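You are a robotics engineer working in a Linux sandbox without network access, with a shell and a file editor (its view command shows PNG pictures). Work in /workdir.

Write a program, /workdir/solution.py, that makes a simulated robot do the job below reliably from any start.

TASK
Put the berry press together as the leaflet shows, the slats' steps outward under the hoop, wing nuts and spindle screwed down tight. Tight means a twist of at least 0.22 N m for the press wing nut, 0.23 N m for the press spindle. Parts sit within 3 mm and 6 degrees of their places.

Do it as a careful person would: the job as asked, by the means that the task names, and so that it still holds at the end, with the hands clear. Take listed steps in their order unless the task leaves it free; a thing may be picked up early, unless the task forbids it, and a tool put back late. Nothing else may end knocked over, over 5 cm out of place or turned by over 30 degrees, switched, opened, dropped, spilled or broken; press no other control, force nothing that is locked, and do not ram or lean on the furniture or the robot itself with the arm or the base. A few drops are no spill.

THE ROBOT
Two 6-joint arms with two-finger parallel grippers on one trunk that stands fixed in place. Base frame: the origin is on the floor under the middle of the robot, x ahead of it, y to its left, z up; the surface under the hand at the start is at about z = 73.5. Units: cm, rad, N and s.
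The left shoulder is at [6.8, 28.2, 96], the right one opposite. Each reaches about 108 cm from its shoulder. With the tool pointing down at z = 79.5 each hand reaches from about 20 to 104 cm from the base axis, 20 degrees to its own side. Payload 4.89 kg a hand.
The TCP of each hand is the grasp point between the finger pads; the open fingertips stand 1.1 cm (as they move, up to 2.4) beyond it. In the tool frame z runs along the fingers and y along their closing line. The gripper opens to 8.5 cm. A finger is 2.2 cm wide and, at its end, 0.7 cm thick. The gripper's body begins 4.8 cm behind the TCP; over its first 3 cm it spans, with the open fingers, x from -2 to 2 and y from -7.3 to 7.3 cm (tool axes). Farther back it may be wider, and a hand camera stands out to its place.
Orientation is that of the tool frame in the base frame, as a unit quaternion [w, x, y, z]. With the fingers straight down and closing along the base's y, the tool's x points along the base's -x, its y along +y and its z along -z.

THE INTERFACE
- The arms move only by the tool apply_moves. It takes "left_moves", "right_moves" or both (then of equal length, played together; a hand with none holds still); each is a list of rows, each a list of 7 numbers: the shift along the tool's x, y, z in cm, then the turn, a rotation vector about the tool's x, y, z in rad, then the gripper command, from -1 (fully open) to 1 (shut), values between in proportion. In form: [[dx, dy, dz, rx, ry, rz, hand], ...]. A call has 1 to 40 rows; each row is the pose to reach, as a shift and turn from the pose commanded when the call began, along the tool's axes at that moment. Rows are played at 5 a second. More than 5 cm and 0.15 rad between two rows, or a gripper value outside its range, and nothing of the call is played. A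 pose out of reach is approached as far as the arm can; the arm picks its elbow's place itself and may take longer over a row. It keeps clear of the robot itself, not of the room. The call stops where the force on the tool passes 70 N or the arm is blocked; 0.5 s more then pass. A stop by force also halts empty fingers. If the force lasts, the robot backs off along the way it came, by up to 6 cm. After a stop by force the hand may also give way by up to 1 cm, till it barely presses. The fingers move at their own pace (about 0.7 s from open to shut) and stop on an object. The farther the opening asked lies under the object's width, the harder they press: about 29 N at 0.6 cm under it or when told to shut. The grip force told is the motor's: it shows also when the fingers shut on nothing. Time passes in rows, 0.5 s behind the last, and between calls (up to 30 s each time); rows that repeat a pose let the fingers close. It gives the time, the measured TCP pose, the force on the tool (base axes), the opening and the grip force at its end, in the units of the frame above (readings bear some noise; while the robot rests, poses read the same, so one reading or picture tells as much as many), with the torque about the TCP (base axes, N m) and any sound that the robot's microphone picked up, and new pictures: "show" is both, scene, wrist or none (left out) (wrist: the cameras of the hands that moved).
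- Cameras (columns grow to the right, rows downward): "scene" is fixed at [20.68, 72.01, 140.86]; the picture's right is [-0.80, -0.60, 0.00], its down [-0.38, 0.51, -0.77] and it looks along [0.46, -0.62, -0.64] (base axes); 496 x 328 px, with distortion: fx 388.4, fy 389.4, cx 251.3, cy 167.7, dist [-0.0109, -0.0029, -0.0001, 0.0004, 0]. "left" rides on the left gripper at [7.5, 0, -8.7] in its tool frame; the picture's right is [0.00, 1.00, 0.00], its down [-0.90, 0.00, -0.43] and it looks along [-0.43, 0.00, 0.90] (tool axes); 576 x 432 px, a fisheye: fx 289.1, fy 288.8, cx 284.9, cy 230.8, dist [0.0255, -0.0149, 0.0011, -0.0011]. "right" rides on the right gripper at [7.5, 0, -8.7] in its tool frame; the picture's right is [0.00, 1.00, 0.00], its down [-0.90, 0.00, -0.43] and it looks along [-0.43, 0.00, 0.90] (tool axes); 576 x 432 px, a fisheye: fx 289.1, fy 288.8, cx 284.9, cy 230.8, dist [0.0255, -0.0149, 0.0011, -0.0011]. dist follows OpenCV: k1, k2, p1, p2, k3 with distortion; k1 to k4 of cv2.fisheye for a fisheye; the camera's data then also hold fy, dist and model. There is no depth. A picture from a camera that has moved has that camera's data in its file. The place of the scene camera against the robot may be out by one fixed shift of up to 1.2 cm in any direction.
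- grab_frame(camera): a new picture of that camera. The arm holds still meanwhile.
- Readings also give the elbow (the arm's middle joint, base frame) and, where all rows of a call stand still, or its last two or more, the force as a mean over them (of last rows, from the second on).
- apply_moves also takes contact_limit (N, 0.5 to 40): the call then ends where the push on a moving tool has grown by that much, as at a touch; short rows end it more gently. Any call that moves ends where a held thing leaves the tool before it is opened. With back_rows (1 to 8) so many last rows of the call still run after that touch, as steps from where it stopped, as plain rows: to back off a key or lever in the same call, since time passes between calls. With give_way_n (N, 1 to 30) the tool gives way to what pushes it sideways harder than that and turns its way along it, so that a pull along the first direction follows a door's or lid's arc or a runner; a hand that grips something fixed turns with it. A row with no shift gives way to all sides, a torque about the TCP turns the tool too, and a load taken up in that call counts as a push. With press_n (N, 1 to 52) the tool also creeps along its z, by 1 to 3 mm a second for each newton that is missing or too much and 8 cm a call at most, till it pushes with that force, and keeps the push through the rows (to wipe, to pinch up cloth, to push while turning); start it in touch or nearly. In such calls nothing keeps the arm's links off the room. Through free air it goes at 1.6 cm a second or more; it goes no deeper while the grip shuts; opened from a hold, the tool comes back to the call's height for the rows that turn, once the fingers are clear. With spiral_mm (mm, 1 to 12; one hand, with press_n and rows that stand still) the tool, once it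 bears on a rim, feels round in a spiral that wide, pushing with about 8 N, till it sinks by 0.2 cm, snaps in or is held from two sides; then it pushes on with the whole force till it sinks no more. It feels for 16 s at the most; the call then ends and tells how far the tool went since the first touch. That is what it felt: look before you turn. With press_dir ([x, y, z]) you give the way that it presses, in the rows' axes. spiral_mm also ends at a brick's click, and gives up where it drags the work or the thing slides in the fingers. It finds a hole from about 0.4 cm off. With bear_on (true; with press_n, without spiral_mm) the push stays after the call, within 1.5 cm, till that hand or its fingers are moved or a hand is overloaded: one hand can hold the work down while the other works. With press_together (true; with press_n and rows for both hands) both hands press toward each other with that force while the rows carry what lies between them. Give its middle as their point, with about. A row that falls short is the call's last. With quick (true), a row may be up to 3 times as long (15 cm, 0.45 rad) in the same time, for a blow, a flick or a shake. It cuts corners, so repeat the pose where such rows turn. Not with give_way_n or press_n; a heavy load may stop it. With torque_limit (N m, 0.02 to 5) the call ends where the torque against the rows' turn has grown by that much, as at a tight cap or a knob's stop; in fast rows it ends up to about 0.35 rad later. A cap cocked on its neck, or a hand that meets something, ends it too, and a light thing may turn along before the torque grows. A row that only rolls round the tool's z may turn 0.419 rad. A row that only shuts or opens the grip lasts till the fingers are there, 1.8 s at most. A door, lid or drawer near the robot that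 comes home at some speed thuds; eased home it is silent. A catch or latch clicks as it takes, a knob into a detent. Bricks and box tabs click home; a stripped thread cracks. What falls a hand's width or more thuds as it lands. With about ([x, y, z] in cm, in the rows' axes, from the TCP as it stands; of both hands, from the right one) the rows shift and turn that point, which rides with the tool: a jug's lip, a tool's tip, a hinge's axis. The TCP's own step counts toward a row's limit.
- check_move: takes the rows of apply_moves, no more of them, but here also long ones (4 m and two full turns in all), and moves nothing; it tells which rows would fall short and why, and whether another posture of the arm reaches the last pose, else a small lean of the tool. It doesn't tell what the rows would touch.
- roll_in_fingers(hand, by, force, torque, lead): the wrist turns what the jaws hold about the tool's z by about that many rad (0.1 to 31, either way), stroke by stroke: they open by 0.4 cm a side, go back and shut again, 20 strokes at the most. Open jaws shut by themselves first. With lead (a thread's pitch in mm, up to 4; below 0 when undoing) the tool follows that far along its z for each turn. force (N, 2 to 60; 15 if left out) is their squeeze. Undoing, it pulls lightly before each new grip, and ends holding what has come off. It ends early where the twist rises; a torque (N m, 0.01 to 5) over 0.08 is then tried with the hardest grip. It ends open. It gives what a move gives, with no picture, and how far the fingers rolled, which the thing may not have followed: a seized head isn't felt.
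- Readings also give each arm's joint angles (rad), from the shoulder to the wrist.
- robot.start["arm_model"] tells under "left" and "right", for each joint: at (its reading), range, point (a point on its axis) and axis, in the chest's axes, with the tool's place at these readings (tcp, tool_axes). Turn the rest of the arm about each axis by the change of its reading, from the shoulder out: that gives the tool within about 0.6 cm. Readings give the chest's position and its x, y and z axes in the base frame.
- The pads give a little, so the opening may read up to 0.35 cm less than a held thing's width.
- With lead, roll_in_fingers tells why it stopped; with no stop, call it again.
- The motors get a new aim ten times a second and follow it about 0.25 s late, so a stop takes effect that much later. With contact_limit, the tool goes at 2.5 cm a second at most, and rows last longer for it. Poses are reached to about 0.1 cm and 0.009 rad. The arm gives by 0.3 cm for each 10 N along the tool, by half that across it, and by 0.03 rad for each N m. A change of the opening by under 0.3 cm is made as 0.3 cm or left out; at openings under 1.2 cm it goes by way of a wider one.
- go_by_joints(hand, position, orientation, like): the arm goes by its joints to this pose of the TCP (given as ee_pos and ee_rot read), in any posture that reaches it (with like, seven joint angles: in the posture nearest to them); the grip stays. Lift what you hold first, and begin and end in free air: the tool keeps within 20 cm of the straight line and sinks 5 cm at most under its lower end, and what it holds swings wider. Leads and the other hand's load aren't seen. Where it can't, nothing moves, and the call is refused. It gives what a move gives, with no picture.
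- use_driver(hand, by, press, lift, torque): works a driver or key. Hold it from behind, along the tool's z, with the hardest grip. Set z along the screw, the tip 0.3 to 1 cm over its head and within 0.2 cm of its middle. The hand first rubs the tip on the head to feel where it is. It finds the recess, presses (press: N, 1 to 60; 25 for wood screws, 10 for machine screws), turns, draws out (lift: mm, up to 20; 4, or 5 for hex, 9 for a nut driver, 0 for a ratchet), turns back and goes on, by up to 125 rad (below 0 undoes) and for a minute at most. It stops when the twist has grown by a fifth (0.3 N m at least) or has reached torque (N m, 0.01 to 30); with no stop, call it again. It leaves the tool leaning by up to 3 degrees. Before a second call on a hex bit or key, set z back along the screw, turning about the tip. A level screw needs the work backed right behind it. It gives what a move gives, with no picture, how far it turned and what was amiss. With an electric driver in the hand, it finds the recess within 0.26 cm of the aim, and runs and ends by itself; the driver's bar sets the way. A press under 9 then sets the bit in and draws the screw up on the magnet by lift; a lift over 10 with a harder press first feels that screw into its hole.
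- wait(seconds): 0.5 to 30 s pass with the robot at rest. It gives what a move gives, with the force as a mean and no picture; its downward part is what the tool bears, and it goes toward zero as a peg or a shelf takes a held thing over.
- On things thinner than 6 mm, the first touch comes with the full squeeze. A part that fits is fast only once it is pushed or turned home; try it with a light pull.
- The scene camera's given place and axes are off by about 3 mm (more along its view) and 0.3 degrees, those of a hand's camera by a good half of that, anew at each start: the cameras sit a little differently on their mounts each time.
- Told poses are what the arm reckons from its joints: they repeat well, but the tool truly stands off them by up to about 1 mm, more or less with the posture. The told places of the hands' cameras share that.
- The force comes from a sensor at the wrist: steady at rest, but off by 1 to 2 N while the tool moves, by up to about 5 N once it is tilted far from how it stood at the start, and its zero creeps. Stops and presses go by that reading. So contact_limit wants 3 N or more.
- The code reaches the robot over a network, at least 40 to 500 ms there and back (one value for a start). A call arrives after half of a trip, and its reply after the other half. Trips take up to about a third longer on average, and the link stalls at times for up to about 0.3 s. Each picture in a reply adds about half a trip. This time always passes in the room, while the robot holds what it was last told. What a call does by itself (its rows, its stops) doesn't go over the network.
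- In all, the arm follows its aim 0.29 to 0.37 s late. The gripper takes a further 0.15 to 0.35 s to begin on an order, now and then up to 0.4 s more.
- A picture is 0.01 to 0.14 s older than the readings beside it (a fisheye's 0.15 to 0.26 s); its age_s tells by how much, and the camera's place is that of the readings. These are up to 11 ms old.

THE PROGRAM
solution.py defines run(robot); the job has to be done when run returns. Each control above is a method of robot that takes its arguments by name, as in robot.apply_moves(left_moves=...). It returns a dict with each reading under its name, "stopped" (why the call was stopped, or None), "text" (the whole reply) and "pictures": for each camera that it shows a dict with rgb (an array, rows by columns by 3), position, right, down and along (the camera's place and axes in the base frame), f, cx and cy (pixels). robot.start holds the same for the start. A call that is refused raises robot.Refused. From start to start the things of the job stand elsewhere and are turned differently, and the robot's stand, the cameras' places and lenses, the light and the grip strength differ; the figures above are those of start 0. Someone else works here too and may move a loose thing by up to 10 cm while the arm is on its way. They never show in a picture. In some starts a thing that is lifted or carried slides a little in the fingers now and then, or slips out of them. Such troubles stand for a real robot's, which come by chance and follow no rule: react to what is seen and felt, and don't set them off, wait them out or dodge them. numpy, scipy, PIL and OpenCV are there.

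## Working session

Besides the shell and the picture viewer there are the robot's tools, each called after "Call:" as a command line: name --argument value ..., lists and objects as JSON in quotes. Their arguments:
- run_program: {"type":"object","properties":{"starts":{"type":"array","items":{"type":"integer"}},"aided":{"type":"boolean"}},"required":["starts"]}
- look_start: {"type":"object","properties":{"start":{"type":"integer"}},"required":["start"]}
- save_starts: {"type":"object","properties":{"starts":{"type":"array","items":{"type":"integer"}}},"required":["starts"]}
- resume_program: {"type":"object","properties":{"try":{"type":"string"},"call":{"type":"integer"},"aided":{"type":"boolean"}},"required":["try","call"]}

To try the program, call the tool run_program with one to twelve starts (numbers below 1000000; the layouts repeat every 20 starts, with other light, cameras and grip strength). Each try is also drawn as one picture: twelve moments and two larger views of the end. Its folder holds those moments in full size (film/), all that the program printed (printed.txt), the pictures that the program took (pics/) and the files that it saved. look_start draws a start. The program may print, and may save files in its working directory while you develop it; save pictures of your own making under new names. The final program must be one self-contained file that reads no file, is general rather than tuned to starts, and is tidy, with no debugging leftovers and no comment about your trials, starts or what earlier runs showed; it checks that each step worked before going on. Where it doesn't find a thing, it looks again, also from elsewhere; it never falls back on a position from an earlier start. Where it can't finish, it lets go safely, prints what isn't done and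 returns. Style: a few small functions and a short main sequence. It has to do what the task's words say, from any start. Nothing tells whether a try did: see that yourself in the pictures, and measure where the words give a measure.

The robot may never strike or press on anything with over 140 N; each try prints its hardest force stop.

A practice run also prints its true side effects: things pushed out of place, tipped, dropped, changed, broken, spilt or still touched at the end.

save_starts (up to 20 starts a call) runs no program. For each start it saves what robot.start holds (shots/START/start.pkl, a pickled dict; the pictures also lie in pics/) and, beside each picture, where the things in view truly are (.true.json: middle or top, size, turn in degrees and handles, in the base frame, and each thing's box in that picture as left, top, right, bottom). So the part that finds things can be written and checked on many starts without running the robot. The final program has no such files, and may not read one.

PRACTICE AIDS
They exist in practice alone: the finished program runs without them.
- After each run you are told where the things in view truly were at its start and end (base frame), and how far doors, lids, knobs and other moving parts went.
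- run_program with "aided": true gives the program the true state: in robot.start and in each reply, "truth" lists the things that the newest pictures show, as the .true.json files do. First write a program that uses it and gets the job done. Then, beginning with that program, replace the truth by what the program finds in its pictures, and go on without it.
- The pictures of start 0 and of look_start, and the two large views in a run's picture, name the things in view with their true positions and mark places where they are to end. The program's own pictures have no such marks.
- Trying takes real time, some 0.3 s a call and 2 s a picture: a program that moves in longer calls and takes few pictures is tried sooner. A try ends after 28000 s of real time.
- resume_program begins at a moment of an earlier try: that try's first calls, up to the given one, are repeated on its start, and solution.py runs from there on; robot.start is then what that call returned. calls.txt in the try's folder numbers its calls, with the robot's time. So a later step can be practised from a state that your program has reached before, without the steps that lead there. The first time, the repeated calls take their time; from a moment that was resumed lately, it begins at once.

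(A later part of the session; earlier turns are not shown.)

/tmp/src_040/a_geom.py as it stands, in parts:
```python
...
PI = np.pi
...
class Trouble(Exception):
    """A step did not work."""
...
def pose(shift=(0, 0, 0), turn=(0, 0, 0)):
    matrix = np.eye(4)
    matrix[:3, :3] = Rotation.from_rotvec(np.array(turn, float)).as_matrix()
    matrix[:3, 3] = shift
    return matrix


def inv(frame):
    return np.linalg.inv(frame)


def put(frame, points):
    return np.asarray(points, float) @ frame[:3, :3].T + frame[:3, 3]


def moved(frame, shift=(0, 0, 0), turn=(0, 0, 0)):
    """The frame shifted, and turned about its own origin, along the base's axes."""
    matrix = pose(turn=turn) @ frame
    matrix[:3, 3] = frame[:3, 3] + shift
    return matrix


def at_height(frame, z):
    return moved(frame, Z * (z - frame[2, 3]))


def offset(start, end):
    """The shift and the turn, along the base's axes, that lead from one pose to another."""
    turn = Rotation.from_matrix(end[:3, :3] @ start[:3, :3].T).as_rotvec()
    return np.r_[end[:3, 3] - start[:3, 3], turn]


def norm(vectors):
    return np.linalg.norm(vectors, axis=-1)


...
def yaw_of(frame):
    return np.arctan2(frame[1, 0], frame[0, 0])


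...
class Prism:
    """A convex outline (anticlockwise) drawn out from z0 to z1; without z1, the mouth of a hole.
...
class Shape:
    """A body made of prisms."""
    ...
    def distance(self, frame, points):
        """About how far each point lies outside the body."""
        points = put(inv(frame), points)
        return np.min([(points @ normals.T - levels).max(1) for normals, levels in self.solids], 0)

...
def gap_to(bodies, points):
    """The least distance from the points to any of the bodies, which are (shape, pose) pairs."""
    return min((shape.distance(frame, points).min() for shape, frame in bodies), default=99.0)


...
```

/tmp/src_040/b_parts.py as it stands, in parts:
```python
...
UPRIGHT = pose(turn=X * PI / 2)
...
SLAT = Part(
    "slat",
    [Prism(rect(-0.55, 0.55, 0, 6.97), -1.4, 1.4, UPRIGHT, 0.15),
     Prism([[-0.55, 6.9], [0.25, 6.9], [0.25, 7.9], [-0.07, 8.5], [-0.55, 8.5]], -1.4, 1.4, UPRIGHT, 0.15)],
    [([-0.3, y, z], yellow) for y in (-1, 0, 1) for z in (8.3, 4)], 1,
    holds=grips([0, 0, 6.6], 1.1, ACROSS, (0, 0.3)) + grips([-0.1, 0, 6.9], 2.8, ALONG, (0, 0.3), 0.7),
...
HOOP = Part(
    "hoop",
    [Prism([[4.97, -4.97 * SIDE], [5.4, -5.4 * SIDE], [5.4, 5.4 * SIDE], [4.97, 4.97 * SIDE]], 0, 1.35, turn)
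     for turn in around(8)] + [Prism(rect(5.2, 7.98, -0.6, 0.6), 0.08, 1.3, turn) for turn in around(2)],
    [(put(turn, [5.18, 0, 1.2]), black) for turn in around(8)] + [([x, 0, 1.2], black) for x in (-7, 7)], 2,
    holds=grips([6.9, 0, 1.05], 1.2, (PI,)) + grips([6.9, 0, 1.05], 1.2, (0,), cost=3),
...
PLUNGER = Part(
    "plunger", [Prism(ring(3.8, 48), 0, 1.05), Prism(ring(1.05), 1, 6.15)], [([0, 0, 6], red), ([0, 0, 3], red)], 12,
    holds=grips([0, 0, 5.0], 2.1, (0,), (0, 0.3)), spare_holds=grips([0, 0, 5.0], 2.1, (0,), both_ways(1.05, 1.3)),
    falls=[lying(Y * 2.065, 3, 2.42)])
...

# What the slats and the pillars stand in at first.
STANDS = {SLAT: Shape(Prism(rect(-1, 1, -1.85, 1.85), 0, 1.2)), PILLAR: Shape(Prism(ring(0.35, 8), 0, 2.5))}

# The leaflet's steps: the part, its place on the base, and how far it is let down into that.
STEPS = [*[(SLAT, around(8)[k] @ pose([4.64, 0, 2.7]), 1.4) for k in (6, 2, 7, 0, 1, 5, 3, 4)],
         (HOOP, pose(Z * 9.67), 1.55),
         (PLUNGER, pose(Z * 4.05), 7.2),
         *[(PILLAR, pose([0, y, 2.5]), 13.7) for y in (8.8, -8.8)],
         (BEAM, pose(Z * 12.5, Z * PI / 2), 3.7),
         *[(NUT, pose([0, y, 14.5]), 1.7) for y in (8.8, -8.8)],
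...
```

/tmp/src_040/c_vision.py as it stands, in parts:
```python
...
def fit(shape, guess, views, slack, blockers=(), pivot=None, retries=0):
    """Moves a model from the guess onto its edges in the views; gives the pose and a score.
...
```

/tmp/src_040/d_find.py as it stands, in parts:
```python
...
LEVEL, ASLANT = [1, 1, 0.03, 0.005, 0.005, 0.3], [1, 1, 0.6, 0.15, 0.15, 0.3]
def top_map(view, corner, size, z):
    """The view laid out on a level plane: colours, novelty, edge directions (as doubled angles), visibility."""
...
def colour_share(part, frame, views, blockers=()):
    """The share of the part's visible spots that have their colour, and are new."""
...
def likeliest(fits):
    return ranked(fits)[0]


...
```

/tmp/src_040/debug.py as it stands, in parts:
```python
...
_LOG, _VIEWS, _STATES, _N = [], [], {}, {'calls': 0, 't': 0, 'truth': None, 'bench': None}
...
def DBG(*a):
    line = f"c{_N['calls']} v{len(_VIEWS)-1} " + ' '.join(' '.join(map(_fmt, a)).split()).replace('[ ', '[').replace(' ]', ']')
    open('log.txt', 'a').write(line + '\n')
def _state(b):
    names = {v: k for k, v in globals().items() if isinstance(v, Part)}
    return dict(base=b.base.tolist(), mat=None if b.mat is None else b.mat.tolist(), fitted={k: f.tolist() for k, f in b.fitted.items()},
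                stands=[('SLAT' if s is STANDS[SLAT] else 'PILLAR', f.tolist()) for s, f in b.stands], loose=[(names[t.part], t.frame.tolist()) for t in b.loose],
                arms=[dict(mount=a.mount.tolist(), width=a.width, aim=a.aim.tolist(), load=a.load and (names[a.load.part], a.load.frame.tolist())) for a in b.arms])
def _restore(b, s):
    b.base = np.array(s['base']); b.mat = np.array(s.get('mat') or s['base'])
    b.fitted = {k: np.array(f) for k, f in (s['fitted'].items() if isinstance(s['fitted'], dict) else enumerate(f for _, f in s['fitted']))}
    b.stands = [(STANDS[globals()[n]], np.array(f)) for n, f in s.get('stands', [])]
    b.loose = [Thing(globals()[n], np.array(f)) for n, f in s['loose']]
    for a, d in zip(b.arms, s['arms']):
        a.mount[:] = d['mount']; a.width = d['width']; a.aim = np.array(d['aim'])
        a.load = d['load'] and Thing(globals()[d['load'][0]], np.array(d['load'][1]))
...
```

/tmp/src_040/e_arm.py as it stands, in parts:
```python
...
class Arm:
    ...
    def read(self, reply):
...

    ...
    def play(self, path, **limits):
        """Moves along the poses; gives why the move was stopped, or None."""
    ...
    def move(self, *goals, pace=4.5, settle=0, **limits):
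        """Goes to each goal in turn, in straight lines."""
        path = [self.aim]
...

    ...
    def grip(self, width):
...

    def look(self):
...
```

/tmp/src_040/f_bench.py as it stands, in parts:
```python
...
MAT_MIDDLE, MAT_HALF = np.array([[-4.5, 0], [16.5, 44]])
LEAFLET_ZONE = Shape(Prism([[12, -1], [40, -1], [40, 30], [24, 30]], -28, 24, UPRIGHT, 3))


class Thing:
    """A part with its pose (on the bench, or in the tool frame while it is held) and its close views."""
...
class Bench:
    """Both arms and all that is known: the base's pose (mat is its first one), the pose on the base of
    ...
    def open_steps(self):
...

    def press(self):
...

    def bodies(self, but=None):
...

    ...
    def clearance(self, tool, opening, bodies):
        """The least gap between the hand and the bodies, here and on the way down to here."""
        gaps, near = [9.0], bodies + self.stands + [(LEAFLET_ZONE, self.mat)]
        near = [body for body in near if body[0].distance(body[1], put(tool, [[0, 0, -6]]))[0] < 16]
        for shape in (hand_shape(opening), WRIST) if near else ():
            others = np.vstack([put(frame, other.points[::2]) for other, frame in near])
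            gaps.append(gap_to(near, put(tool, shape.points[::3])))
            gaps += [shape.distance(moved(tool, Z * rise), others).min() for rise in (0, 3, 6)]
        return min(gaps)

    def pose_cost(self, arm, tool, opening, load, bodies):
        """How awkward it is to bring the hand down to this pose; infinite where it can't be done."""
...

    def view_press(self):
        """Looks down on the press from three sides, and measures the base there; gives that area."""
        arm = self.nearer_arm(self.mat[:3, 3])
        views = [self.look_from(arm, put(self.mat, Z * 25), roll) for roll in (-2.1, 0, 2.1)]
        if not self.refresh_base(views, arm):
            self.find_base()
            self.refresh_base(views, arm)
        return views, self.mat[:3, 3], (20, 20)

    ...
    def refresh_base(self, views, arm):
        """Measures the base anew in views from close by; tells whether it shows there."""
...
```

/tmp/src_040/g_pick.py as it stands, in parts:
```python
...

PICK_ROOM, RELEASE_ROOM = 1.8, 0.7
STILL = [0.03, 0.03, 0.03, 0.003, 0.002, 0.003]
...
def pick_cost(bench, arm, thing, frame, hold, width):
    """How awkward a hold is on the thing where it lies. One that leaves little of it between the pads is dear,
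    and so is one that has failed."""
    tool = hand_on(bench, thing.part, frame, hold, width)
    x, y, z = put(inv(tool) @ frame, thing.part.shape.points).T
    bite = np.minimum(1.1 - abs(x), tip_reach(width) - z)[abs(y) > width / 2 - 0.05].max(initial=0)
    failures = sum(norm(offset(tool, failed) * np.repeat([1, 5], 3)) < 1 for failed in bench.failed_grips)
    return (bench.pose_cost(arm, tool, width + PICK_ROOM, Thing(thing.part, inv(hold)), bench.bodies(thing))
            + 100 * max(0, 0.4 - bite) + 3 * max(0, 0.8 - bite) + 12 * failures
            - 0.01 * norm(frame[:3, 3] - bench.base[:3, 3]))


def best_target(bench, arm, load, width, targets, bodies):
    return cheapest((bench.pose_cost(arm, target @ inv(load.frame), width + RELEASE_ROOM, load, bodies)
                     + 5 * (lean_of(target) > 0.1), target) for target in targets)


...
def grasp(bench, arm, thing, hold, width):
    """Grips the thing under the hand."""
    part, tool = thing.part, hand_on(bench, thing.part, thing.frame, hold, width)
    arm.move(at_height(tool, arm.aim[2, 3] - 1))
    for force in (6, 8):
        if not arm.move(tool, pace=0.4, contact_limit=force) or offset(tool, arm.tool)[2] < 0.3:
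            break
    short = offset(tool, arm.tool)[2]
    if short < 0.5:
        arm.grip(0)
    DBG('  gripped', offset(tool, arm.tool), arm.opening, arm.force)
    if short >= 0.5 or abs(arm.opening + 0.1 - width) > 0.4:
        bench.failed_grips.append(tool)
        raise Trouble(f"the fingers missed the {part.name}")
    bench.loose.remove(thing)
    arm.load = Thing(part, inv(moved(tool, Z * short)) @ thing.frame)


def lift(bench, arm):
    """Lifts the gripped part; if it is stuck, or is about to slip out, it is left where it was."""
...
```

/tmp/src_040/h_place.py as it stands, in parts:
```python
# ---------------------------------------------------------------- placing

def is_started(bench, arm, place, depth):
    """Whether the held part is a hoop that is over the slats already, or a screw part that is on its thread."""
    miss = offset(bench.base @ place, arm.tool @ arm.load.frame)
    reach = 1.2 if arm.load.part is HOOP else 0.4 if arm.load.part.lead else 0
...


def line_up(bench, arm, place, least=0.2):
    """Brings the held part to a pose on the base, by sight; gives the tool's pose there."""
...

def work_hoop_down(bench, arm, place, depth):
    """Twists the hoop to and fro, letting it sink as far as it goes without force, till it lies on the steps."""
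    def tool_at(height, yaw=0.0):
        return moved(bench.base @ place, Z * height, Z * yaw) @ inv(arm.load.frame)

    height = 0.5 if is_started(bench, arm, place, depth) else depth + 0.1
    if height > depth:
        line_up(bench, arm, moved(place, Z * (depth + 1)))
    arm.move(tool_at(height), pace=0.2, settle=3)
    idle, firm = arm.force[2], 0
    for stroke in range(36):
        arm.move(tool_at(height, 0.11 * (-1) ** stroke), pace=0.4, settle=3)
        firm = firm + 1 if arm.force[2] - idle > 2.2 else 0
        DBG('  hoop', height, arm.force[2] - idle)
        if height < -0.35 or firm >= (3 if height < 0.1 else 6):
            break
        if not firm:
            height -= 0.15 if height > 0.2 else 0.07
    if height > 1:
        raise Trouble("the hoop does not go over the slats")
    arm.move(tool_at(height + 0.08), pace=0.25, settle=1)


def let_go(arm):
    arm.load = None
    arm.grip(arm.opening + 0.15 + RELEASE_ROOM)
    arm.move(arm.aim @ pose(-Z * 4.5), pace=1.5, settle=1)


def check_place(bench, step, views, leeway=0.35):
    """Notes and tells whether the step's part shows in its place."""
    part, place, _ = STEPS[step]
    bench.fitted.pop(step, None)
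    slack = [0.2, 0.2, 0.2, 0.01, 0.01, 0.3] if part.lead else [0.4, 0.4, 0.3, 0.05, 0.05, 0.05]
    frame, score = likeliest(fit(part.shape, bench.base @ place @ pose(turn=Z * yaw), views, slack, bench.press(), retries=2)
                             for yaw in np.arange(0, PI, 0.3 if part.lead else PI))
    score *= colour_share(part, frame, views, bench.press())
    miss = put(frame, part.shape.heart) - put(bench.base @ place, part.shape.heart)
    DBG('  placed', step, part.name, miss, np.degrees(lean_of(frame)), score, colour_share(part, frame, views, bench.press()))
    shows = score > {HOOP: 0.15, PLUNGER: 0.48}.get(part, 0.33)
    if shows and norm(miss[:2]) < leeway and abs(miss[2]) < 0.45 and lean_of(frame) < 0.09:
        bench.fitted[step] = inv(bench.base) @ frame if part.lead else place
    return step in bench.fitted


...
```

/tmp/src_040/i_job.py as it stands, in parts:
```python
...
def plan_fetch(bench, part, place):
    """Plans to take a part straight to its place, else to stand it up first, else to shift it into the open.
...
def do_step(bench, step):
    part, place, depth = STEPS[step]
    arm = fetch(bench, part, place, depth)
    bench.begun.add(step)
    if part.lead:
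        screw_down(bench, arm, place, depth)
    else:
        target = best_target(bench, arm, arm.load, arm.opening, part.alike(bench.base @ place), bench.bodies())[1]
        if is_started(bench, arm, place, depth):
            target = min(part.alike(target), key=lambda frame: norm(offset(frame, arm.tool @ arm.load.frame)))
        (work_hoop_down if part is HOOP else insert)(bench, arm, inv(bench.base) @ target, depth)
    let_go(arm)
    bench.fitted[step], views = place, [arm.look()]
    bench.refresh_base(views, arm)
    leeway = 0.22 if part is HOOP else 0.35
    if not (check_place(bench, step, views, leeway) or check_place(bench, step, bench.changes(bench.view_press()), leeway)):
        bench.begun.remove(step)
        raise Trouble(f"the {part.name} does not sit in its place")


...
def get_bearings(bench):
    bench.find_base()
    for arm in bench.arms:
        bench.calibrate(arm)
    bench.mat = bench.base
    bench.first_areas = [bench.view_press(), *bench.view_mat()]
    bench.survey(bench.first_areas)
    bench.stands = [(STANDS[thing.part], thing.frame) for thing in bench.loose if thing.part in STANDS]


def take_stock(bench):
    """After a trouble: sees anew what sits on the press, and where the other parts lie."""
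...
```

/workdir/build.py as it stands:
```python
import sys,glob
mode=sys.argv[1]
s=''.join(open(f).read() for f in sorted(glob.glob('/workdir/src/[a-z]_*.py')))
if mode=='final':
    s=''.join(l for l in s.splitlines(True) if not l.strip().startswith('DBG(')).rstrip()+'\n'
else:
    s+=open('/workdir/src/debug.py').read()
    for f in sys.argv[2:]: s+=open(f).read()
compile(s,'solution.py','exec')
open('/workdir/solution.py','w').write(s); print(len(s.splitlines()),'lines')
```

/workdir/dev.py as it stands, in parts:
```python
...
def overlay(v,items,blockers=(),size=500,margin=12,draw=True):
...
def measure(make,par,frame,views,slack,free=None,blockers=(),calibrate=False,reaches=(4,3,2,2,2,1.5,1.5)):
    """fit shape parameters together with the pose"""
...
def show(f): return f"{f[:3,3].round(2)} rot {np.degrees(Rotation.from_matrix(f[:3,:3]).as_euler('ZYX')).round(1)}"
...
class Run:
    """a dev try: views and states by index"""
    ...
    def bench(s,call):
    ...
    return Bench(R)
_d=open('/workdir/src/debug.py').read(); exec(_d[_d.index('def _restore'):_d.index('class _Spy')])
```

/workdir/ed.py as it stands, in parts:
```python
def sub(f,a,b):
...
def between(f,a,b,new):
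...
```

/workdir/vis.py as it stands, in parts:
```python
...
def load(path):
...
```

```bash
cd /workdir && cat > /tmp/t.py <<'E'
import pickle,glob,numpy as np,re,collections
S=collections.defaultdict(list)
for d in sorted(glob.glob('runs/03[3-9]_*')+glob.glob('runs/040_*')):
    try: L=open(d+'/log.txt').read().splitlines()
    except: continue
    for i,l in enumerate(L):
        if ' placed ' in l:
            w=l.split(); s,c=float(w[-2]),float(w[-1])
            if c>0.8 or (w[4]=='hoop' and c>0.3): S[w[4]].append(round(s/c,2))
for k,v in S.items(): print(k,len(v),sorted(v)[:8])
E
python3 - < /tmp/t.py
cat > /tmp/e.py <<'E'
exec(open('/workdir/ed.py').read())
between('h_place.py','def work_hoop_down','def let_go','''def work_hoop_down(bench, arm, place, depth):
    """Twists the hoop to and fro, letting it sink as far as it goes without force, till it is just over the steps."""
    def tool_at(height, yaw=0.0):
        return moved(bench.base @ place, Z * height, Z * yaw) @ inv(arm.load.frame)

    height = 0.5 if is_started(bench, arm, place, depth) else depth + 0.1
    if height > depth:
        line_up(bench, arm, moved(place, Z * (depth + 1)))
    arm.move(tool_at(height), pace=0.2, settle=3)
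    idle, firm = arm.force[2], 0
    for stroke in range(30):
        arm.move(tool_at(height, (0.11 if height > 0.55 else 0.06) * (-1) ** stroke), pace=0.4, settle=3)
        firm = firm + 1 if arm.force[2] - idle > 2.2 else 0
        DBG('  hoop', height, arm.force[2] - idle)
        if height < 0.4 or firm == 6:
            break
        if not firm:
            height -= 0.15
    if height > 1:
        raise Trouble("the hoop does not go over the slats")
    arm.move(tool_at(height), pace=0.25, settle=1)


def centre(bench, arm, place):
    """Shifts the held hoop or plunger, just clear of its seat, till it shows in the middle of its play."""
    for _ in range(5):
        view = arm.look()
        bench.refresh_base([view], arm)
        if arm.load.part is HOOP:
            seen, _ = fit(HOOP.shape, arm.tool @ arm.load.frame, [view], LOOSE, bench.press(), retries=2)
            DBG('  slid', offset(arm.tool @ arm.load.frame, seen), _)
            arm.load.frame = inv(arm.tool) @ seen
        goal = moved(bench.base @ place, Z * 0.1)
        miss = offset(goal, arm.tool @ arm.load.frame)
        DBG('  centre', miss, arm.force)
        if norm(miss * [1, 1, 0.3, 3, 3, 1]) < 0.08:
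            return
        arm.move(goal @ inv(arm.tool @ arm.load.frame) @ arm.aim, pace=0.15, settle=2, contact_limit=5)


''')
sub('h_place.py','''# ---------------------------------------------------------------- placing
''','''# ---------------------------------------------------------------- placing

THREADED, LOOSE = [0.2, 0.2, 0.2, 0.01, 0.01, 0.3], [0.4, 0.4, 0.3, 0.05, 0.05, 0.05]

''')
sub('h_place.py','''    slack = [0.2, 0.2, 0.2, 0.01, 0.01, 0.3] if part.lead else [0.4, 0.4, 0.3, 0.05, 0.05, 0.05]
    frame, score = likeliest(fit(part.shape, bench.base @ place @ pose(turn=Z * yaw), views, slack, bench.press(), retries=2)
                             for yaw in np.arange(0, PI, 0.3 if part.lead else PI))
    score *= colour_share(part, frame, views, bench.press())
''','''    slack = THREADED if part.lead else LOOSE
    frame, edges = likeliest(fit(part.shape, bench.base @ place @ pose(turn=Z * yaw), views, slack, bench.press(), retries=2)
                             for yaw in np.arange(0, PI, 0.3 if part.lead else PI))
    score = edges * colour_share(part, frame, views, bench.press())
''')
sub('h_place.py','shows = score > {HOOP','shows = edges > 0.42 and score > {HOOP')
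sub('i_job.py','''        (work_hoop_down if part is HOOP else insert)(bench, arm, inv(bench.base) @ target, depth)
''','''        target = inv(bench.base) @ target
        (work_hoop_down if part is HOOP else insert)(bench, arm, target, depth)
        if part in (HOOP, PLUNGER):
            centre(bench, arm, target)
''')
E
python3 /tmp/e.py; cat ed.py; sed -n 1,12p src/h_place.py; grep -n "^def " src/h_place.py
```

```text
slat 582 [0.55, 0.56, 0.57, 0.57, 0.57, 0.57, 0.57, 0.57]
hoop 102 [0.37, 0.48, 0.5, 0.52, 0.54, 0.55, 0.55, 0.55]
plunger 26 [0.32, 0.36, 0.54, 0.55, 0.57, 0.65, 0.65, 0.65]
pillar 92 [0.68, 0.68, 0.69, 0.71, 0.72, 0.72, 0.73, 0.73]
beam 44 [0.67, 0.7, 0.71, 0.73, 0.74, 0.74, 0.74, 0.75]
wing 89 [0.6, 0.61, 0.62, 0.63, 0.63, 0.63, 0.64, 0.64]
spindle 48 [0.49, 0.5, 0.51, 0.53, 0.53, 0.54, 0.54, 0.54]
def sub(f,a,b):
    f='/workdir/src/'+f; s=open(f).read(); assert s.count(a)==1,(f,s.count(a),a); open(f,'w').write(s.replace(a,b))
def between(f,a,b,new):
    p='/workdir/src/'+f; s=open(p).read(); i=s.index(a); j=s.index(b,i) if b else len(s); open(p,'w').write(s[:i]+new+s[j:])
# ---------------------------------------------------------------- placing

THREADED, LOOSE = [0.2, 0.2, 0.2, 0.01, 0.01, 0.3], [0.4, 0.4, 0.3, 0.05, 0.05, 0.05]


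def is_started(bench, arm, place, depth):
    """Whether the held part is a hoop that is over the slats already, or a screw part that is on its thread."""
    miss = offset(bench.base @ place, arm.tool @ arm.load.frame)
    reach = 1.2 if arm.load.part is HOOP else 0.4 if arm.load.part.lead else 0
    return norm(miss[:2]) < reach and -1.5 < miss[2] < depth - 0.3


6:def is_started(bench, arm, place, depth):
13:def line_up(bench, arm, place, least=0.2):
29:def lower(arm, seat, height, force):
38:def enter(bench, arm, place, depth):
52:def wiggle(arm, seat, radius):
60:def insert(bench, arm, place, depth):
70:def work_hoop_down(bench, arm, place, depth):
93:def centre(bench, arm, place):
110:def let_go(arm):
116:def check_place(bench, step, views, leeway=0.35):
137:def tighten(arm, idle):
148:def regrip(arm, part, axis, height):
163:def screw_down(bench, arm, place, depth):
```

```bash
cd /workdir && cat > /tmp/e.py <<'E'
exec(open('/workdir/ed.py').read())
sub('g_pick.py','PICK_ROOM, RELEASE_ROOM = 1.8, 0.7','PICK_ROOM, LEAST_ROOM = 1.8, 0.7')
sub('g_pick.py','width + RELEASE_ROOM','width + LEAST_ROOM')
sub('h_place.py','RELEASE_ROOM','LEAST_ROOM')
sub('g_pick.py','''    return (bench.pose_cost(arm, tool, width + PICK_ROOM, Thing(thing.part, inv(hold)), bench.bodies(thing))
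            + 100 * max(0, 0.4 - bite) + 3 * max(0, 0.8 - bite) + 12 * failures
''','''    load, bodies = Thing(thing.part, inv(hold)), bench.bodies(thing)
    cost = bench.pose_cost(arm, tool, width + PICK_ROOM, load, bodies)
    if 8 < cost < np.inf:
        cost = min(cost, 4 + bench.pose_cost(arm, tool, width + LEAST_ROOM, load, bodies))
    return (cost + 100 * max(0, 0.4 - bite) + 3 * max(0, 0.8 - bite) + 12 * failures
''')
sub('g_pick.py','''    arm.move(at_height(tool, arm.aim[2, 3] - 1))
    for force in (6, 8):''','''    gap = bench.clearance(tool, width + PICK_ROOM, bench.bodies(thing))
    arm.grip(width + np.clip(PICK_ROOM + 2 * (gap - 0.15), LEAST_ROOM, PICK_ROOM))
    arm.move(at_height(tool, arm.aim[2, 3] - 1))
    for force in (6, 8):''')
E
python3 /tmp/e.py
cat > /tmp/mc.py <<'E'
exec(open('dev.py').read())
import multiprocessing as mp
def DBG(*a): LOG.append(a)
LOG=[]
RUNS=[Run(d) for d in sorted(glob.glob('runs/040_*'))]
def one(seed):
    rng=np.random.default_rng(seed)
    R=RUNS[seed%len(RUNS)]
    calls=[k for k,s in R.states.items() if len(s['fitted'])<8 and s['stands'] and any(a['load'] for a in s['arms'])]
    b=R.bench(int(rng.choice(calls)))
    for a in b.arms: a.load=None
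    side=np.sign(np.mean([(inv(b.base)@f)[1,3] for s,f in b.stands if s is STANDS[SLAT]]))
    while True:
        f=b.base@pose([rng.uniform(-12,14),side*rng.uniform(0,36),0],Z*rng.uniform(0,2*PI))@SLAT.falls[int(rng.random()<0.15)]
        if gap_to(b.bodies()+b.stands,put(f,SLAT.shape.points))>0 and min(SLAT.shape.distance(f,put(g,s.points)).min() for s,g in b.bodies()+b.stands)>0: break
    t=Thing(SLAT,f)
    holds=[*SLAT.holds,*SLAT.spare_holds]
    b.loose=[x for x in b.loose if x.part is not SLAT]+[t]
    b.fitted={k:STEPS[k][1] for k in range(7)}
    try: plan_fetch(b,SLAT,STEPS[7][1])
    except Trouble: pass
    return seed,LOG[-1][2],put(inv(b.base)@f,SLAT.shape.heart)*[1,side,1],np.degrees(np.arctan2(*(inv(b.base)@f)[1::-1,2]))
with mp.Pool(os.cpu_count()) as p: res=p.map(one,range(120))
c=np.array([r[1] for r in res]); print(os.cpu_count(),np.histogram(c,[-5,10,15,20,25,35,50,70,1e9]))
for r in sorted(res,key=lambda r:-r[1])[:30]: print(r[0],round(r[1],1),r[2].round(1),round(r[3]))
E
time python3 /tmp/mc.py 2>&1 | tail -35
```

```text
2 (array([ 0,  7, 45,  7, 19,  5,  4, 33]), array([-5.0e+00,  1.0e+01,  1.5e+01,  2.0e+01,  2.5e+01,  3.5e+01,  5.0e+01,  7.0e+01,  1.0e+09]))
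5 508.6 [14.  23.5  0.5] -96
81 456.2 [13.7 11.9  0.5] 71
100 377.2 [13.4 14.2  0.5] -64
8 356.7 [13.7 11.5  0.5] 104
116 349.4 [12.4  0.8  0.6] -80
36 327.4 [12.3  7.8  0.5] -79
82 304.2 [12.4  8.1  0.5] -70
54 259.7 [12.5  7.6  0.5] 59
0 259.4 [11.7 21.8  0.5] 83
118 242.0 [12.4 10.   0.5] -102
103 213.8 [13.  11.1  0.5] -140
12 201.6 [12.6  6.8  0.6] -115
113 197.7 [14.  17.9  1.4] -29
41 194.3 [13.9  2.9  0.5] 24
27 190.3 [12.5 14.5  0.5] -115
21 188.0 [13.5 15.2  0.5] -140
11 185.9 [12.1  2.5  0.6] -133
55 185.3 [10.6  7.9  0.5] -97
65 177.8 [14.   5.9  0.5] 13
23 149.1 [10.2  7.3  0.5] -102
58 139.6 [10.9  8.8  0.5] -105
97 134.7 [9.9 2.  1.4] -109
105 133.8 [13.8  3.5  0.5] 2
4 133.8 [12.2  6.4  0.5] 39
63 120.3 [13.8  7.1  0.5] 2
1 103.3 [12.7  5.2  0.5] 162
84 103.1 [ 9.7 12.5  0.5] -88
45 88.7 [10.5 22.7  1.4] -73
119 83.3 [13.4  4.9  0.6] 137
112 83.1 [ 9.9 28.8  1.4] -84
real	4m38.888s
user	8m39.134s
sys	0m1.058s
```

```bash
cd /workdir; cat > /tmp/t.py <<'E'
import json,glob,numpy as np
names=set()
for i in range(20):
    T={}
    for f in glob.glob(f'shots/{i}/pics/*.true.json'):
        t=json.load(open(f)); t=t if isinstance(t,list) else t.get('things',t)
        for x in t: T[x['name']]=x; names.add(x['name'])
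    b=T['berry press base']
    print(i,b['centre'],[(k,np.round(np.array(v['centre'])-b['centre']-[1.1,0,-8.1],1).tolist(),v['size'],v['yaw'],v.get('tilt')) for k,v in T.items() if 'press' not in k and 'basket' not in k or 'leaf' in k])
print(names)
E
python3 - < /tmp/t.py | cut -c1-250
cat > /tmp/t.py <<'E'
from PIL import Image
import numpy as np,glob
ims=[np.array(Image.open(sorted(glob.glob(f'shots/{i}/pics/*scene.png'))[0]).convert('RGB').resize((496,328))) for i in (1,2,3,5,8,16)]
Image.fromarray(np.vstack([np.hstack(ims[:3]),np.hstack(ims[3:])])).save('/tmp/a.png')
E
python3 - < /tmp/t.py
```

```text
0 [66.4, 6.5, 82.5] []
1 [66.4, 6.5, 82.5] []
2 [61.9, 5.7, 82.5] []
3 [71.4, 6.5, 82.5] []
4 [61.4, -8.5, 82.5] []
5 [71.3, 5.3, 82.5] []
6 [56.9, 8.8, 82.5] []
7 [71.4, -3.5, 82.5] []
8 [76.4, 1.5, 82.5] []
9 [56.7, -7.8, 82.5] []
10 [71.7, 5.9, 82.5] []
11 [71.4, -3.5, 82.5] []
12 [56.4, 1.5, 82.5] []
13 [66.4, -8.5, 82.5] []
14 [76.4, 11.5, 82.5] []
15 [57.6, 4.4, 82.5] []
16 [61.4, 6.5, 82.5] []
17 [61.4, -3.5, 82.5] []
18 [72.0, 6.4, 82.5] []
19 [71.2, -9.8, 82.5] []
{'press beam', 'pressing plunger', 'basket slat', 'basket hoop', 'berry press base', 'press wing nut', 'press pillar'}
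```

View /tmp/a.png

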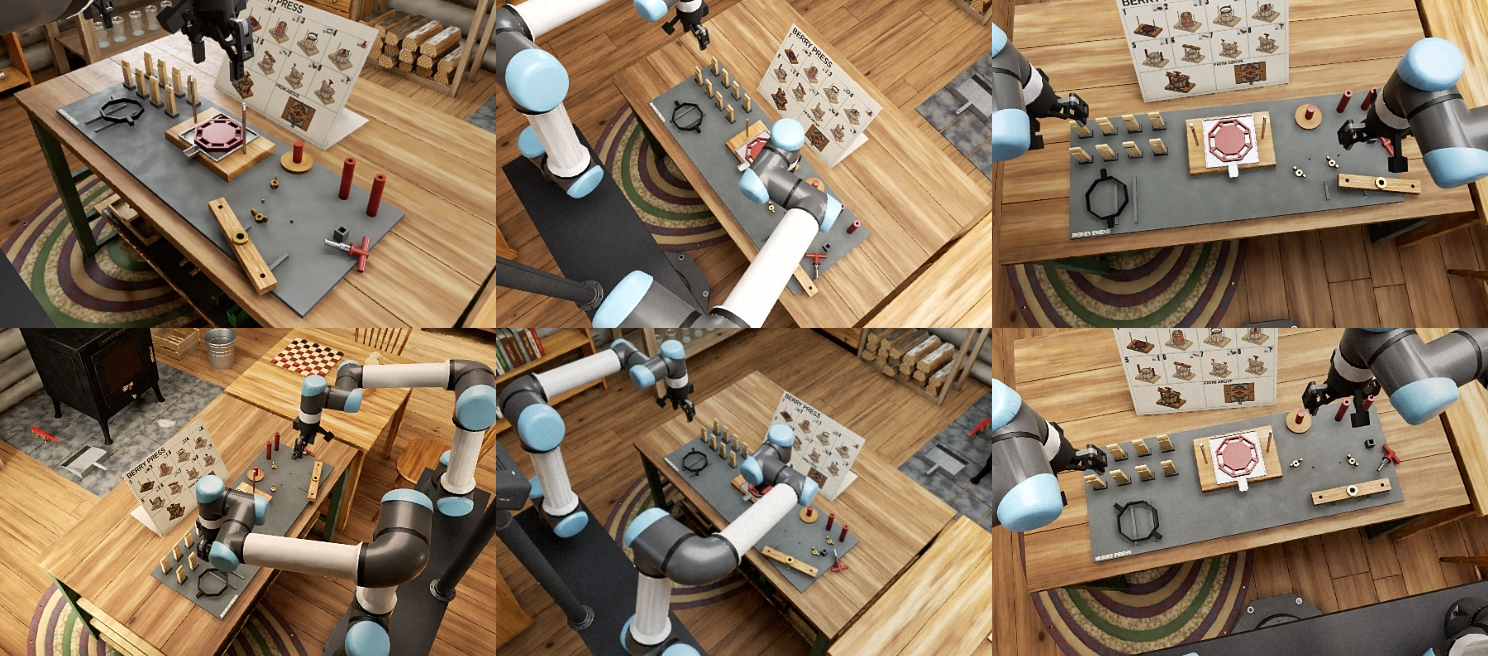

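```bash
cd /workdir && cat > /tmp/t.py <<'E'
import pickle,glob,numpy as np,re,collections
for d in sorted(glob.glob('runs/0[2-4]*')):
    try: L=open(d+'/log.txt').read().splitlines()
    except: continue
    want=None; out=[]
    for i,l in enumerate(L):
        m=re.search(r'TROUBLE the (.*) slipped',l)
        if m: want=m.group(1)
        if want and f' at {want} ' in l:
            m=re.search(r'\[([^\]]*)\]r\[([^\]]*)\]',l); p=np.array(m.group(1).split(),float); r=np.array(m.group(2).split(),float)
            from scipy.spatial.transform import Rotation as Ro
            c=p+Ro.from_euler('ZYX',r,degrees=True).apply([0,0,{'slat':4.25,'pillar':5,'spindle':5,'plunger':3}.get(want,0)])
            out.append(f"{want} {c.round(0).astype(int).tolist()}"); want=None
    if out: print(d[5:],'; '.join(out))
E
python3 - < /tmp/t.py | cut -c1-200
```

```text
036_start7 slat [-2, 20, 1]; slat [-13, -11, 1]
036_start9 slat [0, 18, 4]
037_start10 spindle [6, -47, 0]
037_start16 slat [6, 18, 2]
037_start17 slat [11, 4, 2]
037_start23 slat [-28, 22, 1]
038_start10 pillar [-5, -17, 1]
040_start10 slat [5, 31, 1]
040_start15 slat [5, 22, 1]
040_start16 slat [-4, 15, 1]
040_start7 slat [-2, 34, 2]
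```

```bash
cd /workdir && cat > /tmp/t.py <<'E'
exec(open('dev.py').read())
from PIL import Image
rows=[]
for d in sorted(glob.glob('runs/040_*')):
    R=Run(d); b=R.bench(45)
    vs=[R.view(i) for i in range(2,19)]
    corner=b.base[:3,3]+[4,-36,-0.9]; size=(130,360)
    maps=[top_map(v,corner,size,corner[2]) for v in vs]
    best=max(maps,key=lambda m:m[3][30:90].sum())
    im=np.clip(best[0]*best[3][...,None],0,255).astype(np.uint8)[::-1,::-1].copy()
    for x in (12,16,20): im[129-int((x-4)/.2),::4]=[255,0,0]
    for y in (-20,0,20): im[::4,359-int((y+36)/.2)]=[255,0,0]
    cv2.putText(im,d[-7:],(2,12),0,.4,(0,255,0)); rows.append(im)
Image.fromarray(np.vstack([np.hstack(rows[i:i+3]) for i in range(0,12,3)])).save('/tmp/a.png')
E
python3 - < /tmp/t.py
```

```text
(no output)
```

View /tmp/a.png

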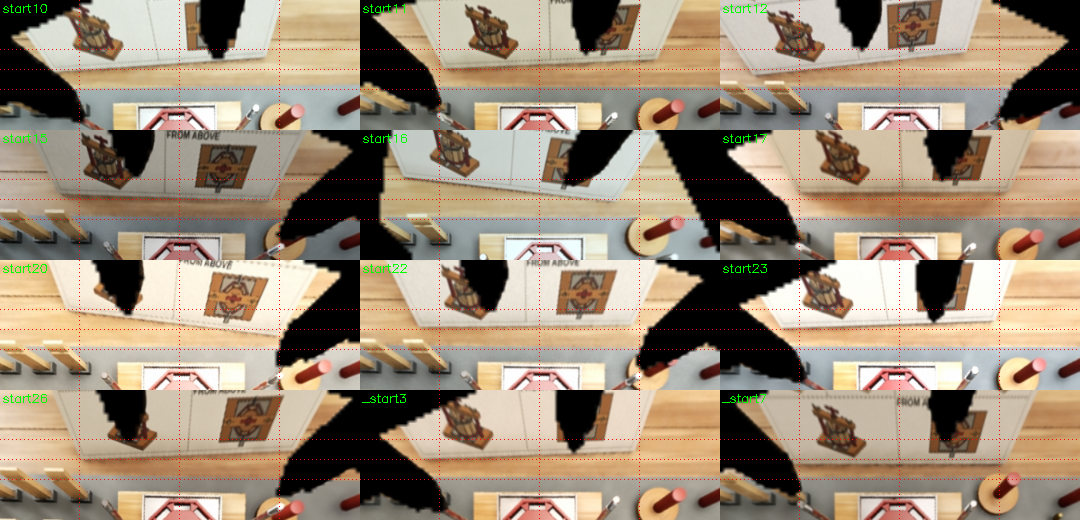

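```bash
cd /workdir && cat > /tmp/t.py <<'E'
exec(open('dev.py').read())
from PIL import Image
def make(w,h,l): return Shape(Prism([[0,0],[0.1,0],[0.1+l,h],[l,h]],-w,w,UPRIGHT,1))
ims=[]
for d in sorted(glob.glob('runs/040_*')):
    R=Run(d); b=R.bench(45)
    vs=[R.view(i) for i in (0,1,10,11,12,13,14,16,17)]
    sh=make(21.3,28,12)
    f,s=likeliest(fit(sh,b.base@pose([x,y,-0.9],Z*a),vs[2:5],[2,2,.01,.001,.1,.1],b.bodies(),b.base@pose([x,y,-0.9],Z*a)) for x in (15.5,16.5,17.5) for y in(-2,0,2,4) for a in(-.1,-.05,0,.05,.1))
    par,f=measure(make,dict(w=21.3,h=28,l=12),pose(f[:3,3],Z*yaw_of(f)),vs,[3,3,.01,.001,.001,.1],blockers=b.bodies(),reaches=(16,12,12,8,8,6,4,3,2))
    print('   ',d[-7:],show(inv(b.base)@f),s)
    ims.append(overlay(vs[0],[(make(**par),f)],size=280))
Image.fromarray(np.vstack([np.hstack(ims[i:i+4]) for i in range(0,12,4)])).save('/tmp/a.png')
E
python3 - < /tmp/t.py | cut -c1-75
```

```text
{'w': 21.104, 'h': 26.907, 'l': 14.466} [89.77  9.72 73.39] rot [ 3.8 -0.  
    start10 [17.02  3.57 -0.9 ] rot [ 3. -0.  0.] 0.8748974640508406
{'w': 21.262, 'h': 26.734, 'l': 14.735} [89.64 -5.62 73.42] rot [ 2.5 -0.  
    start11 [17.09 -2.06 -0.9 ] rot [ 2.5 -0.  -0. ] 0.7558377160755994
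{'w': 21.237, 'h': 27.51, 'l': 13.124} [75.54  0.88 73.33] rot [ 6.3 -0.   
    start12 [18.   -0.59 -0.9 ] rot [ 6.4 -0.   0. ] 0.5583135353865147
{'w': 20.958, 'h': 27.031, 'l': 14.301} [74.87  7.41 73.36] rot [-2.1 -0.  
    start15 [16.3   3.16 -0.9 ] rot [-1.3 -0.  -0. ] 0.7220200313481264
{'w': 21.102, 'h': 27.098, 'l': 14.229} [80.45 12.43 73.34] rot [-6.7 -0.  
    start16 [17.97  5.9  -0.9 ] rot [-6.7 -0.  -0. ] 0.570764524125721
{'w': 21.133, 'h': 26.833, 'l': 14.624} [79.87 -4.07 73.42] rot [ 0.4  0.  
    start17 [17.41 -0.58 -0.9 ] rot [ 0.5  0.  -0. ] 0.722819005391289
{'w': 21.373, 'h': 26.773, 'l': 14.685} [84.79  7.89 73.33] rot [-7.1  0.  
    start20 [17.3  1.5 -0.9] rot [-6.9  0.   0. ] 0.736924166063296
{'w': 21.136, 'h': 26.855, 'l': 14.566} [79.58  8.15 73.38] rot [ 0.7  0.  
    start22 [16.56  2.74 -0.9 ] rot [ 1.3  0.  -0. ] 0.794546847891174
{'w': 21.156, 'h': 27.118, 'l': 13.997} [89.4   8.51 73.26] rot [ 2.1 -0.  
    start23 [16.9   1.99 -0.9 ] rot [ 2.2 -0.   0. ] 0.7501651689564375
{'w': 20.963, 'h': 27.26, 'l': 13.679} [74.8   7.43 73.36] rot [2.4 0.  0. 
    start26 [16.77 -0.98 -0.9 ] rot [3.6 0.  0. ] 0.715988830422263
{'w': 21.137, 'h': 26.919, 'l': 14.435} [89.32  8.47 73.4 ] rot [ 2.2 -0.  
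    _start3 [16.84  2.05 -0.9 ] rot [ 2.2 -0.  -0. ] 0.822914613756884
{'w': 21.073, 'h': 27.146, 'l': 13.908} [87.59 -3.48 73.29] rot [ 0.1 -0.  
    _start7 [15.13  0.05 -0.9 ] rot [ 0. -0. -0.] 0.7271917837943481
```

View /tmp/a.png

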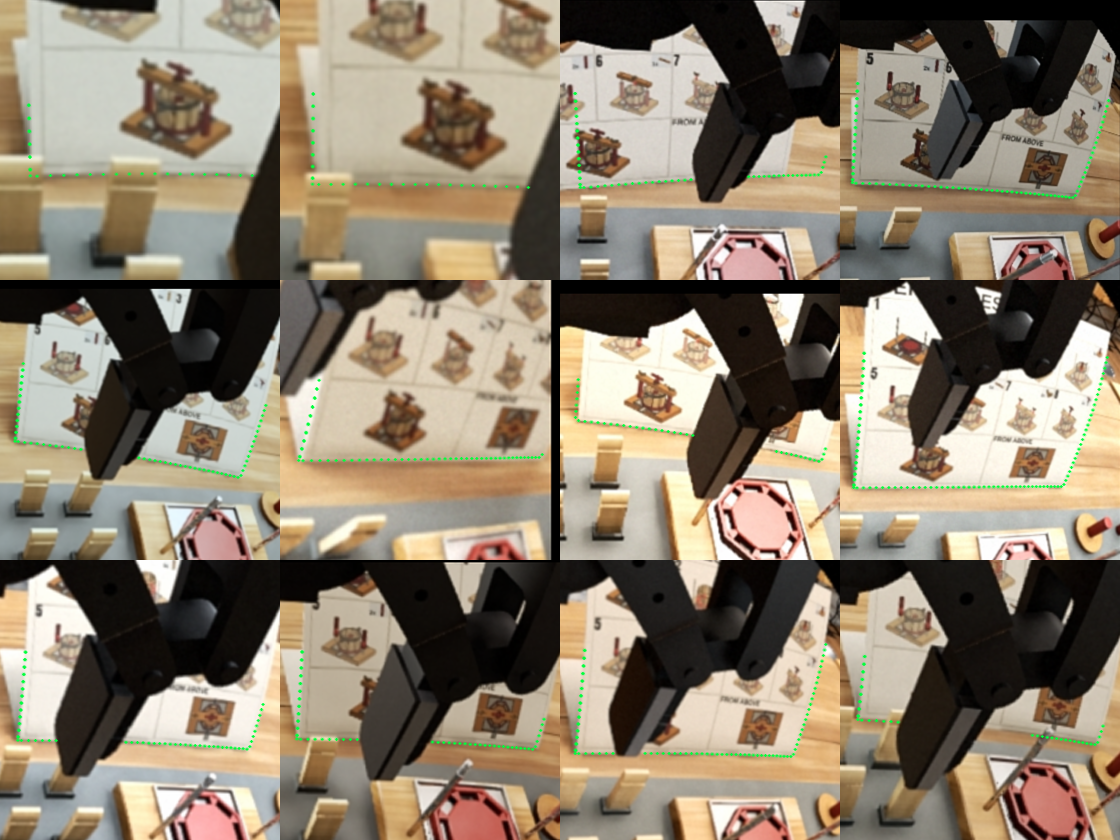

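```bash
cd /workdir && cat > /tmp/e.py <<'E'
exec(open('/workdir/ed.py').read())
sub('f_bench.py','LEAFLET_ZONE = Shape(Prism([[12, -1], [40, -1], [40, 30], [24, 30]], -28, 24, UPRIGHT, 3))\n','')
sub('b_parts.py','''# The leaflet's steps:''','''LEAFLET = Shape(Prism([[0, 0], [20, 0], [20, 37]], -21.1, 21.1, UPRIGHT, 1.5))

# The leaflet's steps:''')
sub('b_parts.py','''2.5))}

LEAFLET''','''2.5))}
LEAFLET''')
sub('b_parts.py','# What the slats and the pillars stand in at first.','# What the slats and the pillars stand in at first, and the leaflet on its stand.')
sub('f_bench.py','''        gaps, near = [9.0], bodies + self.stands + [(LEAFLET_ZONE, self.mat)]
        near = [body for body in near if''','''        gaps = [9.0]
        near = [body for body in bodies + self.stands if''')
sub('f_bench.py','''    def view_press(self):''','''    def find_leaflet(self, views):
        """The pose of the leaflet, which stands behind the mat."""
        guesses = [self.mat @ pose([x, y, -0.9], Z * yaw)
                   for x in np.arange(14.5, 19) for y in range(-6, 8, 2) for yaw in np.linspace(-0.1, 0.1, 5)]
        return likeliest(fit(LEAFLET, guess, views, LEVEL, self.press(), guess) for guess in guesses)[0]

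    def view_press(self):''')
sub('i_job.py','''thing.part in STANDS]
''','''thing.part in STANDS]
    bench.stands.append((LEAFLET, bench.find_leaflet(bench.first_areas[0][0])))
    DBG('leaflet', inv(bench.base) @ bench.stands[-1][1])
''')
sub('debug.py',"stands=[('SLAT' if s is STANDS[SLAT] else 'PILLAR', f.tolist())","stands=[('SLAT' if s is STANDS[SLAT] else 'LEAFLET' if s is LEAFLET else 'PILLAR', f.tolist())")
sub('debug.py',"b.stands = [(STANDS[globals()[n]], np.array(f))","b.stands = [(STANDS.get(globals()[n], LEAFLET), np.array(f))")
E
python3 /tmp/e.py
cat > /tmp/t.py <<'E'
exec(open('dev.py').read())
LF={}
for d in sorted(glob.glob('runs/040_*')):
    R=Run(d); b=R.bench(45); t=time.time()
    f=b.find_leaflet([R.view(i) for i in (10,11,12)]); LF[d]=f
    print(d[-7:],show(inv(b.base)@f),round(time.time()-t,1))
pickle.dump(LF,open('/tmp/lf.pkl','wb'))
E
python3 - < /tmp/t.py
sed -i "s/^    for a in b.arms: a.load=None/    for a in b.arms: a.load=None\n    b.stands.append((LEAFLET,pickle.load(open('\/tmp\/lf.pkl','rb'))[R.d]))/" /tmp/mc.py; sed -i 's/\[:30\]/[:24]/' /tmp/mc.py; time python3 /tmp/mc.py 2>&1 | tail -35
```

```text
start10 [16.99  3.62 -0.9 ] rot [ 3. -0. -0.] 5.5
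start11 [17.01 -2.14 -0.9 ] rot [ 2.6 -0.   0. ] 3.0
start12 [17.94 -0.04 -0.9 ] rot [ 6.2 -0.  -0. ] 4.9
start15 [16.3   3.23 -0.9 ] rot [-1.4  0.  -0. ] 5.7
start16 [17.52  5.97 -0.9 ] rot [-6.6  0.  -0. ] 3.9
start17 [17.37 -0.57 -0.9 ] rot [0.3 0.  0. ] 4.7
start20 [17.11  1.36 -0.9 ] rot [-6.6 -0.  -0. ] 6.0
start22 [16.57  2.82 -0.9 ] rot [ 1.2 -0.  -0. ] 3.3
start23 [16.83  2.03 -0.9 ] rot [ 2.  0. -0.] 6.1
start26 [16.79 -1.48 -0.9 ] rot [3.5 0.  0. ] 5.1
_start3 [16.78  2.11 -0.9 ] rot [ 2.1 -0.  -0. ] 3.5
_start7 [15.09  0.03 -0.9 ] rot [ 0. -0.  0.] 4.9
2 (array([ 0,  9, 62, 13, 24,  4,  3,  5]), array([-5.0e+00,  1.0e+01,  1.5e+01,  2.0e+01,  2.5e+01,  3.5e+01,  5.0e+01,  7.0e+01,  1.0e+09]))
11 143.1 [ 4.2 13.3  0.6] 4
119 114.3 [9.9 4.8 0.6] -98
1 89.5 [12.7  5.2  0.5] 162
49 79.5 [-4.5 13.6  0.5] 178
23 72.1 [10.2  7.3  0.5] -102
112 54.9 [ 9.9 28.8  1.4] -84
37 53.5 [ 4.4 14.4  0.5] 177
48 50.6 [ 3.5 18.5  0.6] 70
55 44.8 [10.6  7.9  0.5] -97
14 44.3 [ 7.1 14.4  0.5] 3
7 38.3 [11.3 27.9  0.6] -99
97 35.6 [9.9 2.  1.4] -109
58 34.7 [10.9  8.8  0.5] -105
69 34.2 [-4.4 16.9  0.5] -77
70 34.0 [-10.7   8.5   0.5] -67
99 33.6 [ 3.9 33.5  0.6] -91
40 32.9 [-10.9   1.7   0.6] -65
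62 32.8 [-3.6 22.   1.4] -81
84 32.2 [ 9.7 12.5  0.5] -88
51 32.1 [ 7.5 14.5  0.6] 177
3 32.1 [-9.  14.1  0.6] 6
117 32.1 [ 8.1 14.7  0.5] -171
13 32.0 [10.2 29.2  1.4] 4
4 31.3 [12.2  6.4  0.5] 39
real	4m37.816s
user	8m33.707s
sys	0m0.857s
```

```bash
cd /workdir && cat > h_hoop.py <<'E'

_fetch = fetch
def fetch(bench, part, place, depth):
    arm = _fetch(bench, part, place, depth)
    if part is HOOP and is_started(bench, arm, place, depth) and _N.get('relift'):
        lift(bench, arm)
    return arm
def _truth():
    t = _N['truth']; g = lambda n: [x for x in t if n in x['name']]
    if g('base'):
        b = g('base')[0]; yaw = np.radians(b['yaw'] + 90); o = np.array(b['centre']) + 1.09 * np.array([np.cos(yaw), np.sin(yaw), 0])
        DBG('TRUE', [(x['name'][-4:], (np.array(x['centre']) - o).round(2).tolist(), x['tilt']) for x in g('hoop') + g('plunger') if norm((np.array(x['centre']) - o)[:2]) < 3])
def _main(robot):
    bench = Bench(robot)
    for _ in range(3):
        try:
            take_stock(bench) if bench.first_areas else get_bearings(bench)
            for step in bench.open_steps():
                if step < 10: do_step(bench, step); _truth()
            break
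        except Trouble as e: DBG('TROUBLE', e)
    else: return
    for step, relift in ((8, 1), (8, 0), (9, 0)):
        _N['relift'] = relift
        part, place, _ = STEPS[step]
        bench.fitted.pop(step); bench.loose.append(Thing(part, bench.base @ place))
        try: do_step(bench, step); _truth()
        except Trouble as e: DBG('TROUBLE', e); _truth(); return
E
python3 build.py dev h_hoop.py
```

```text
1486 lines
```

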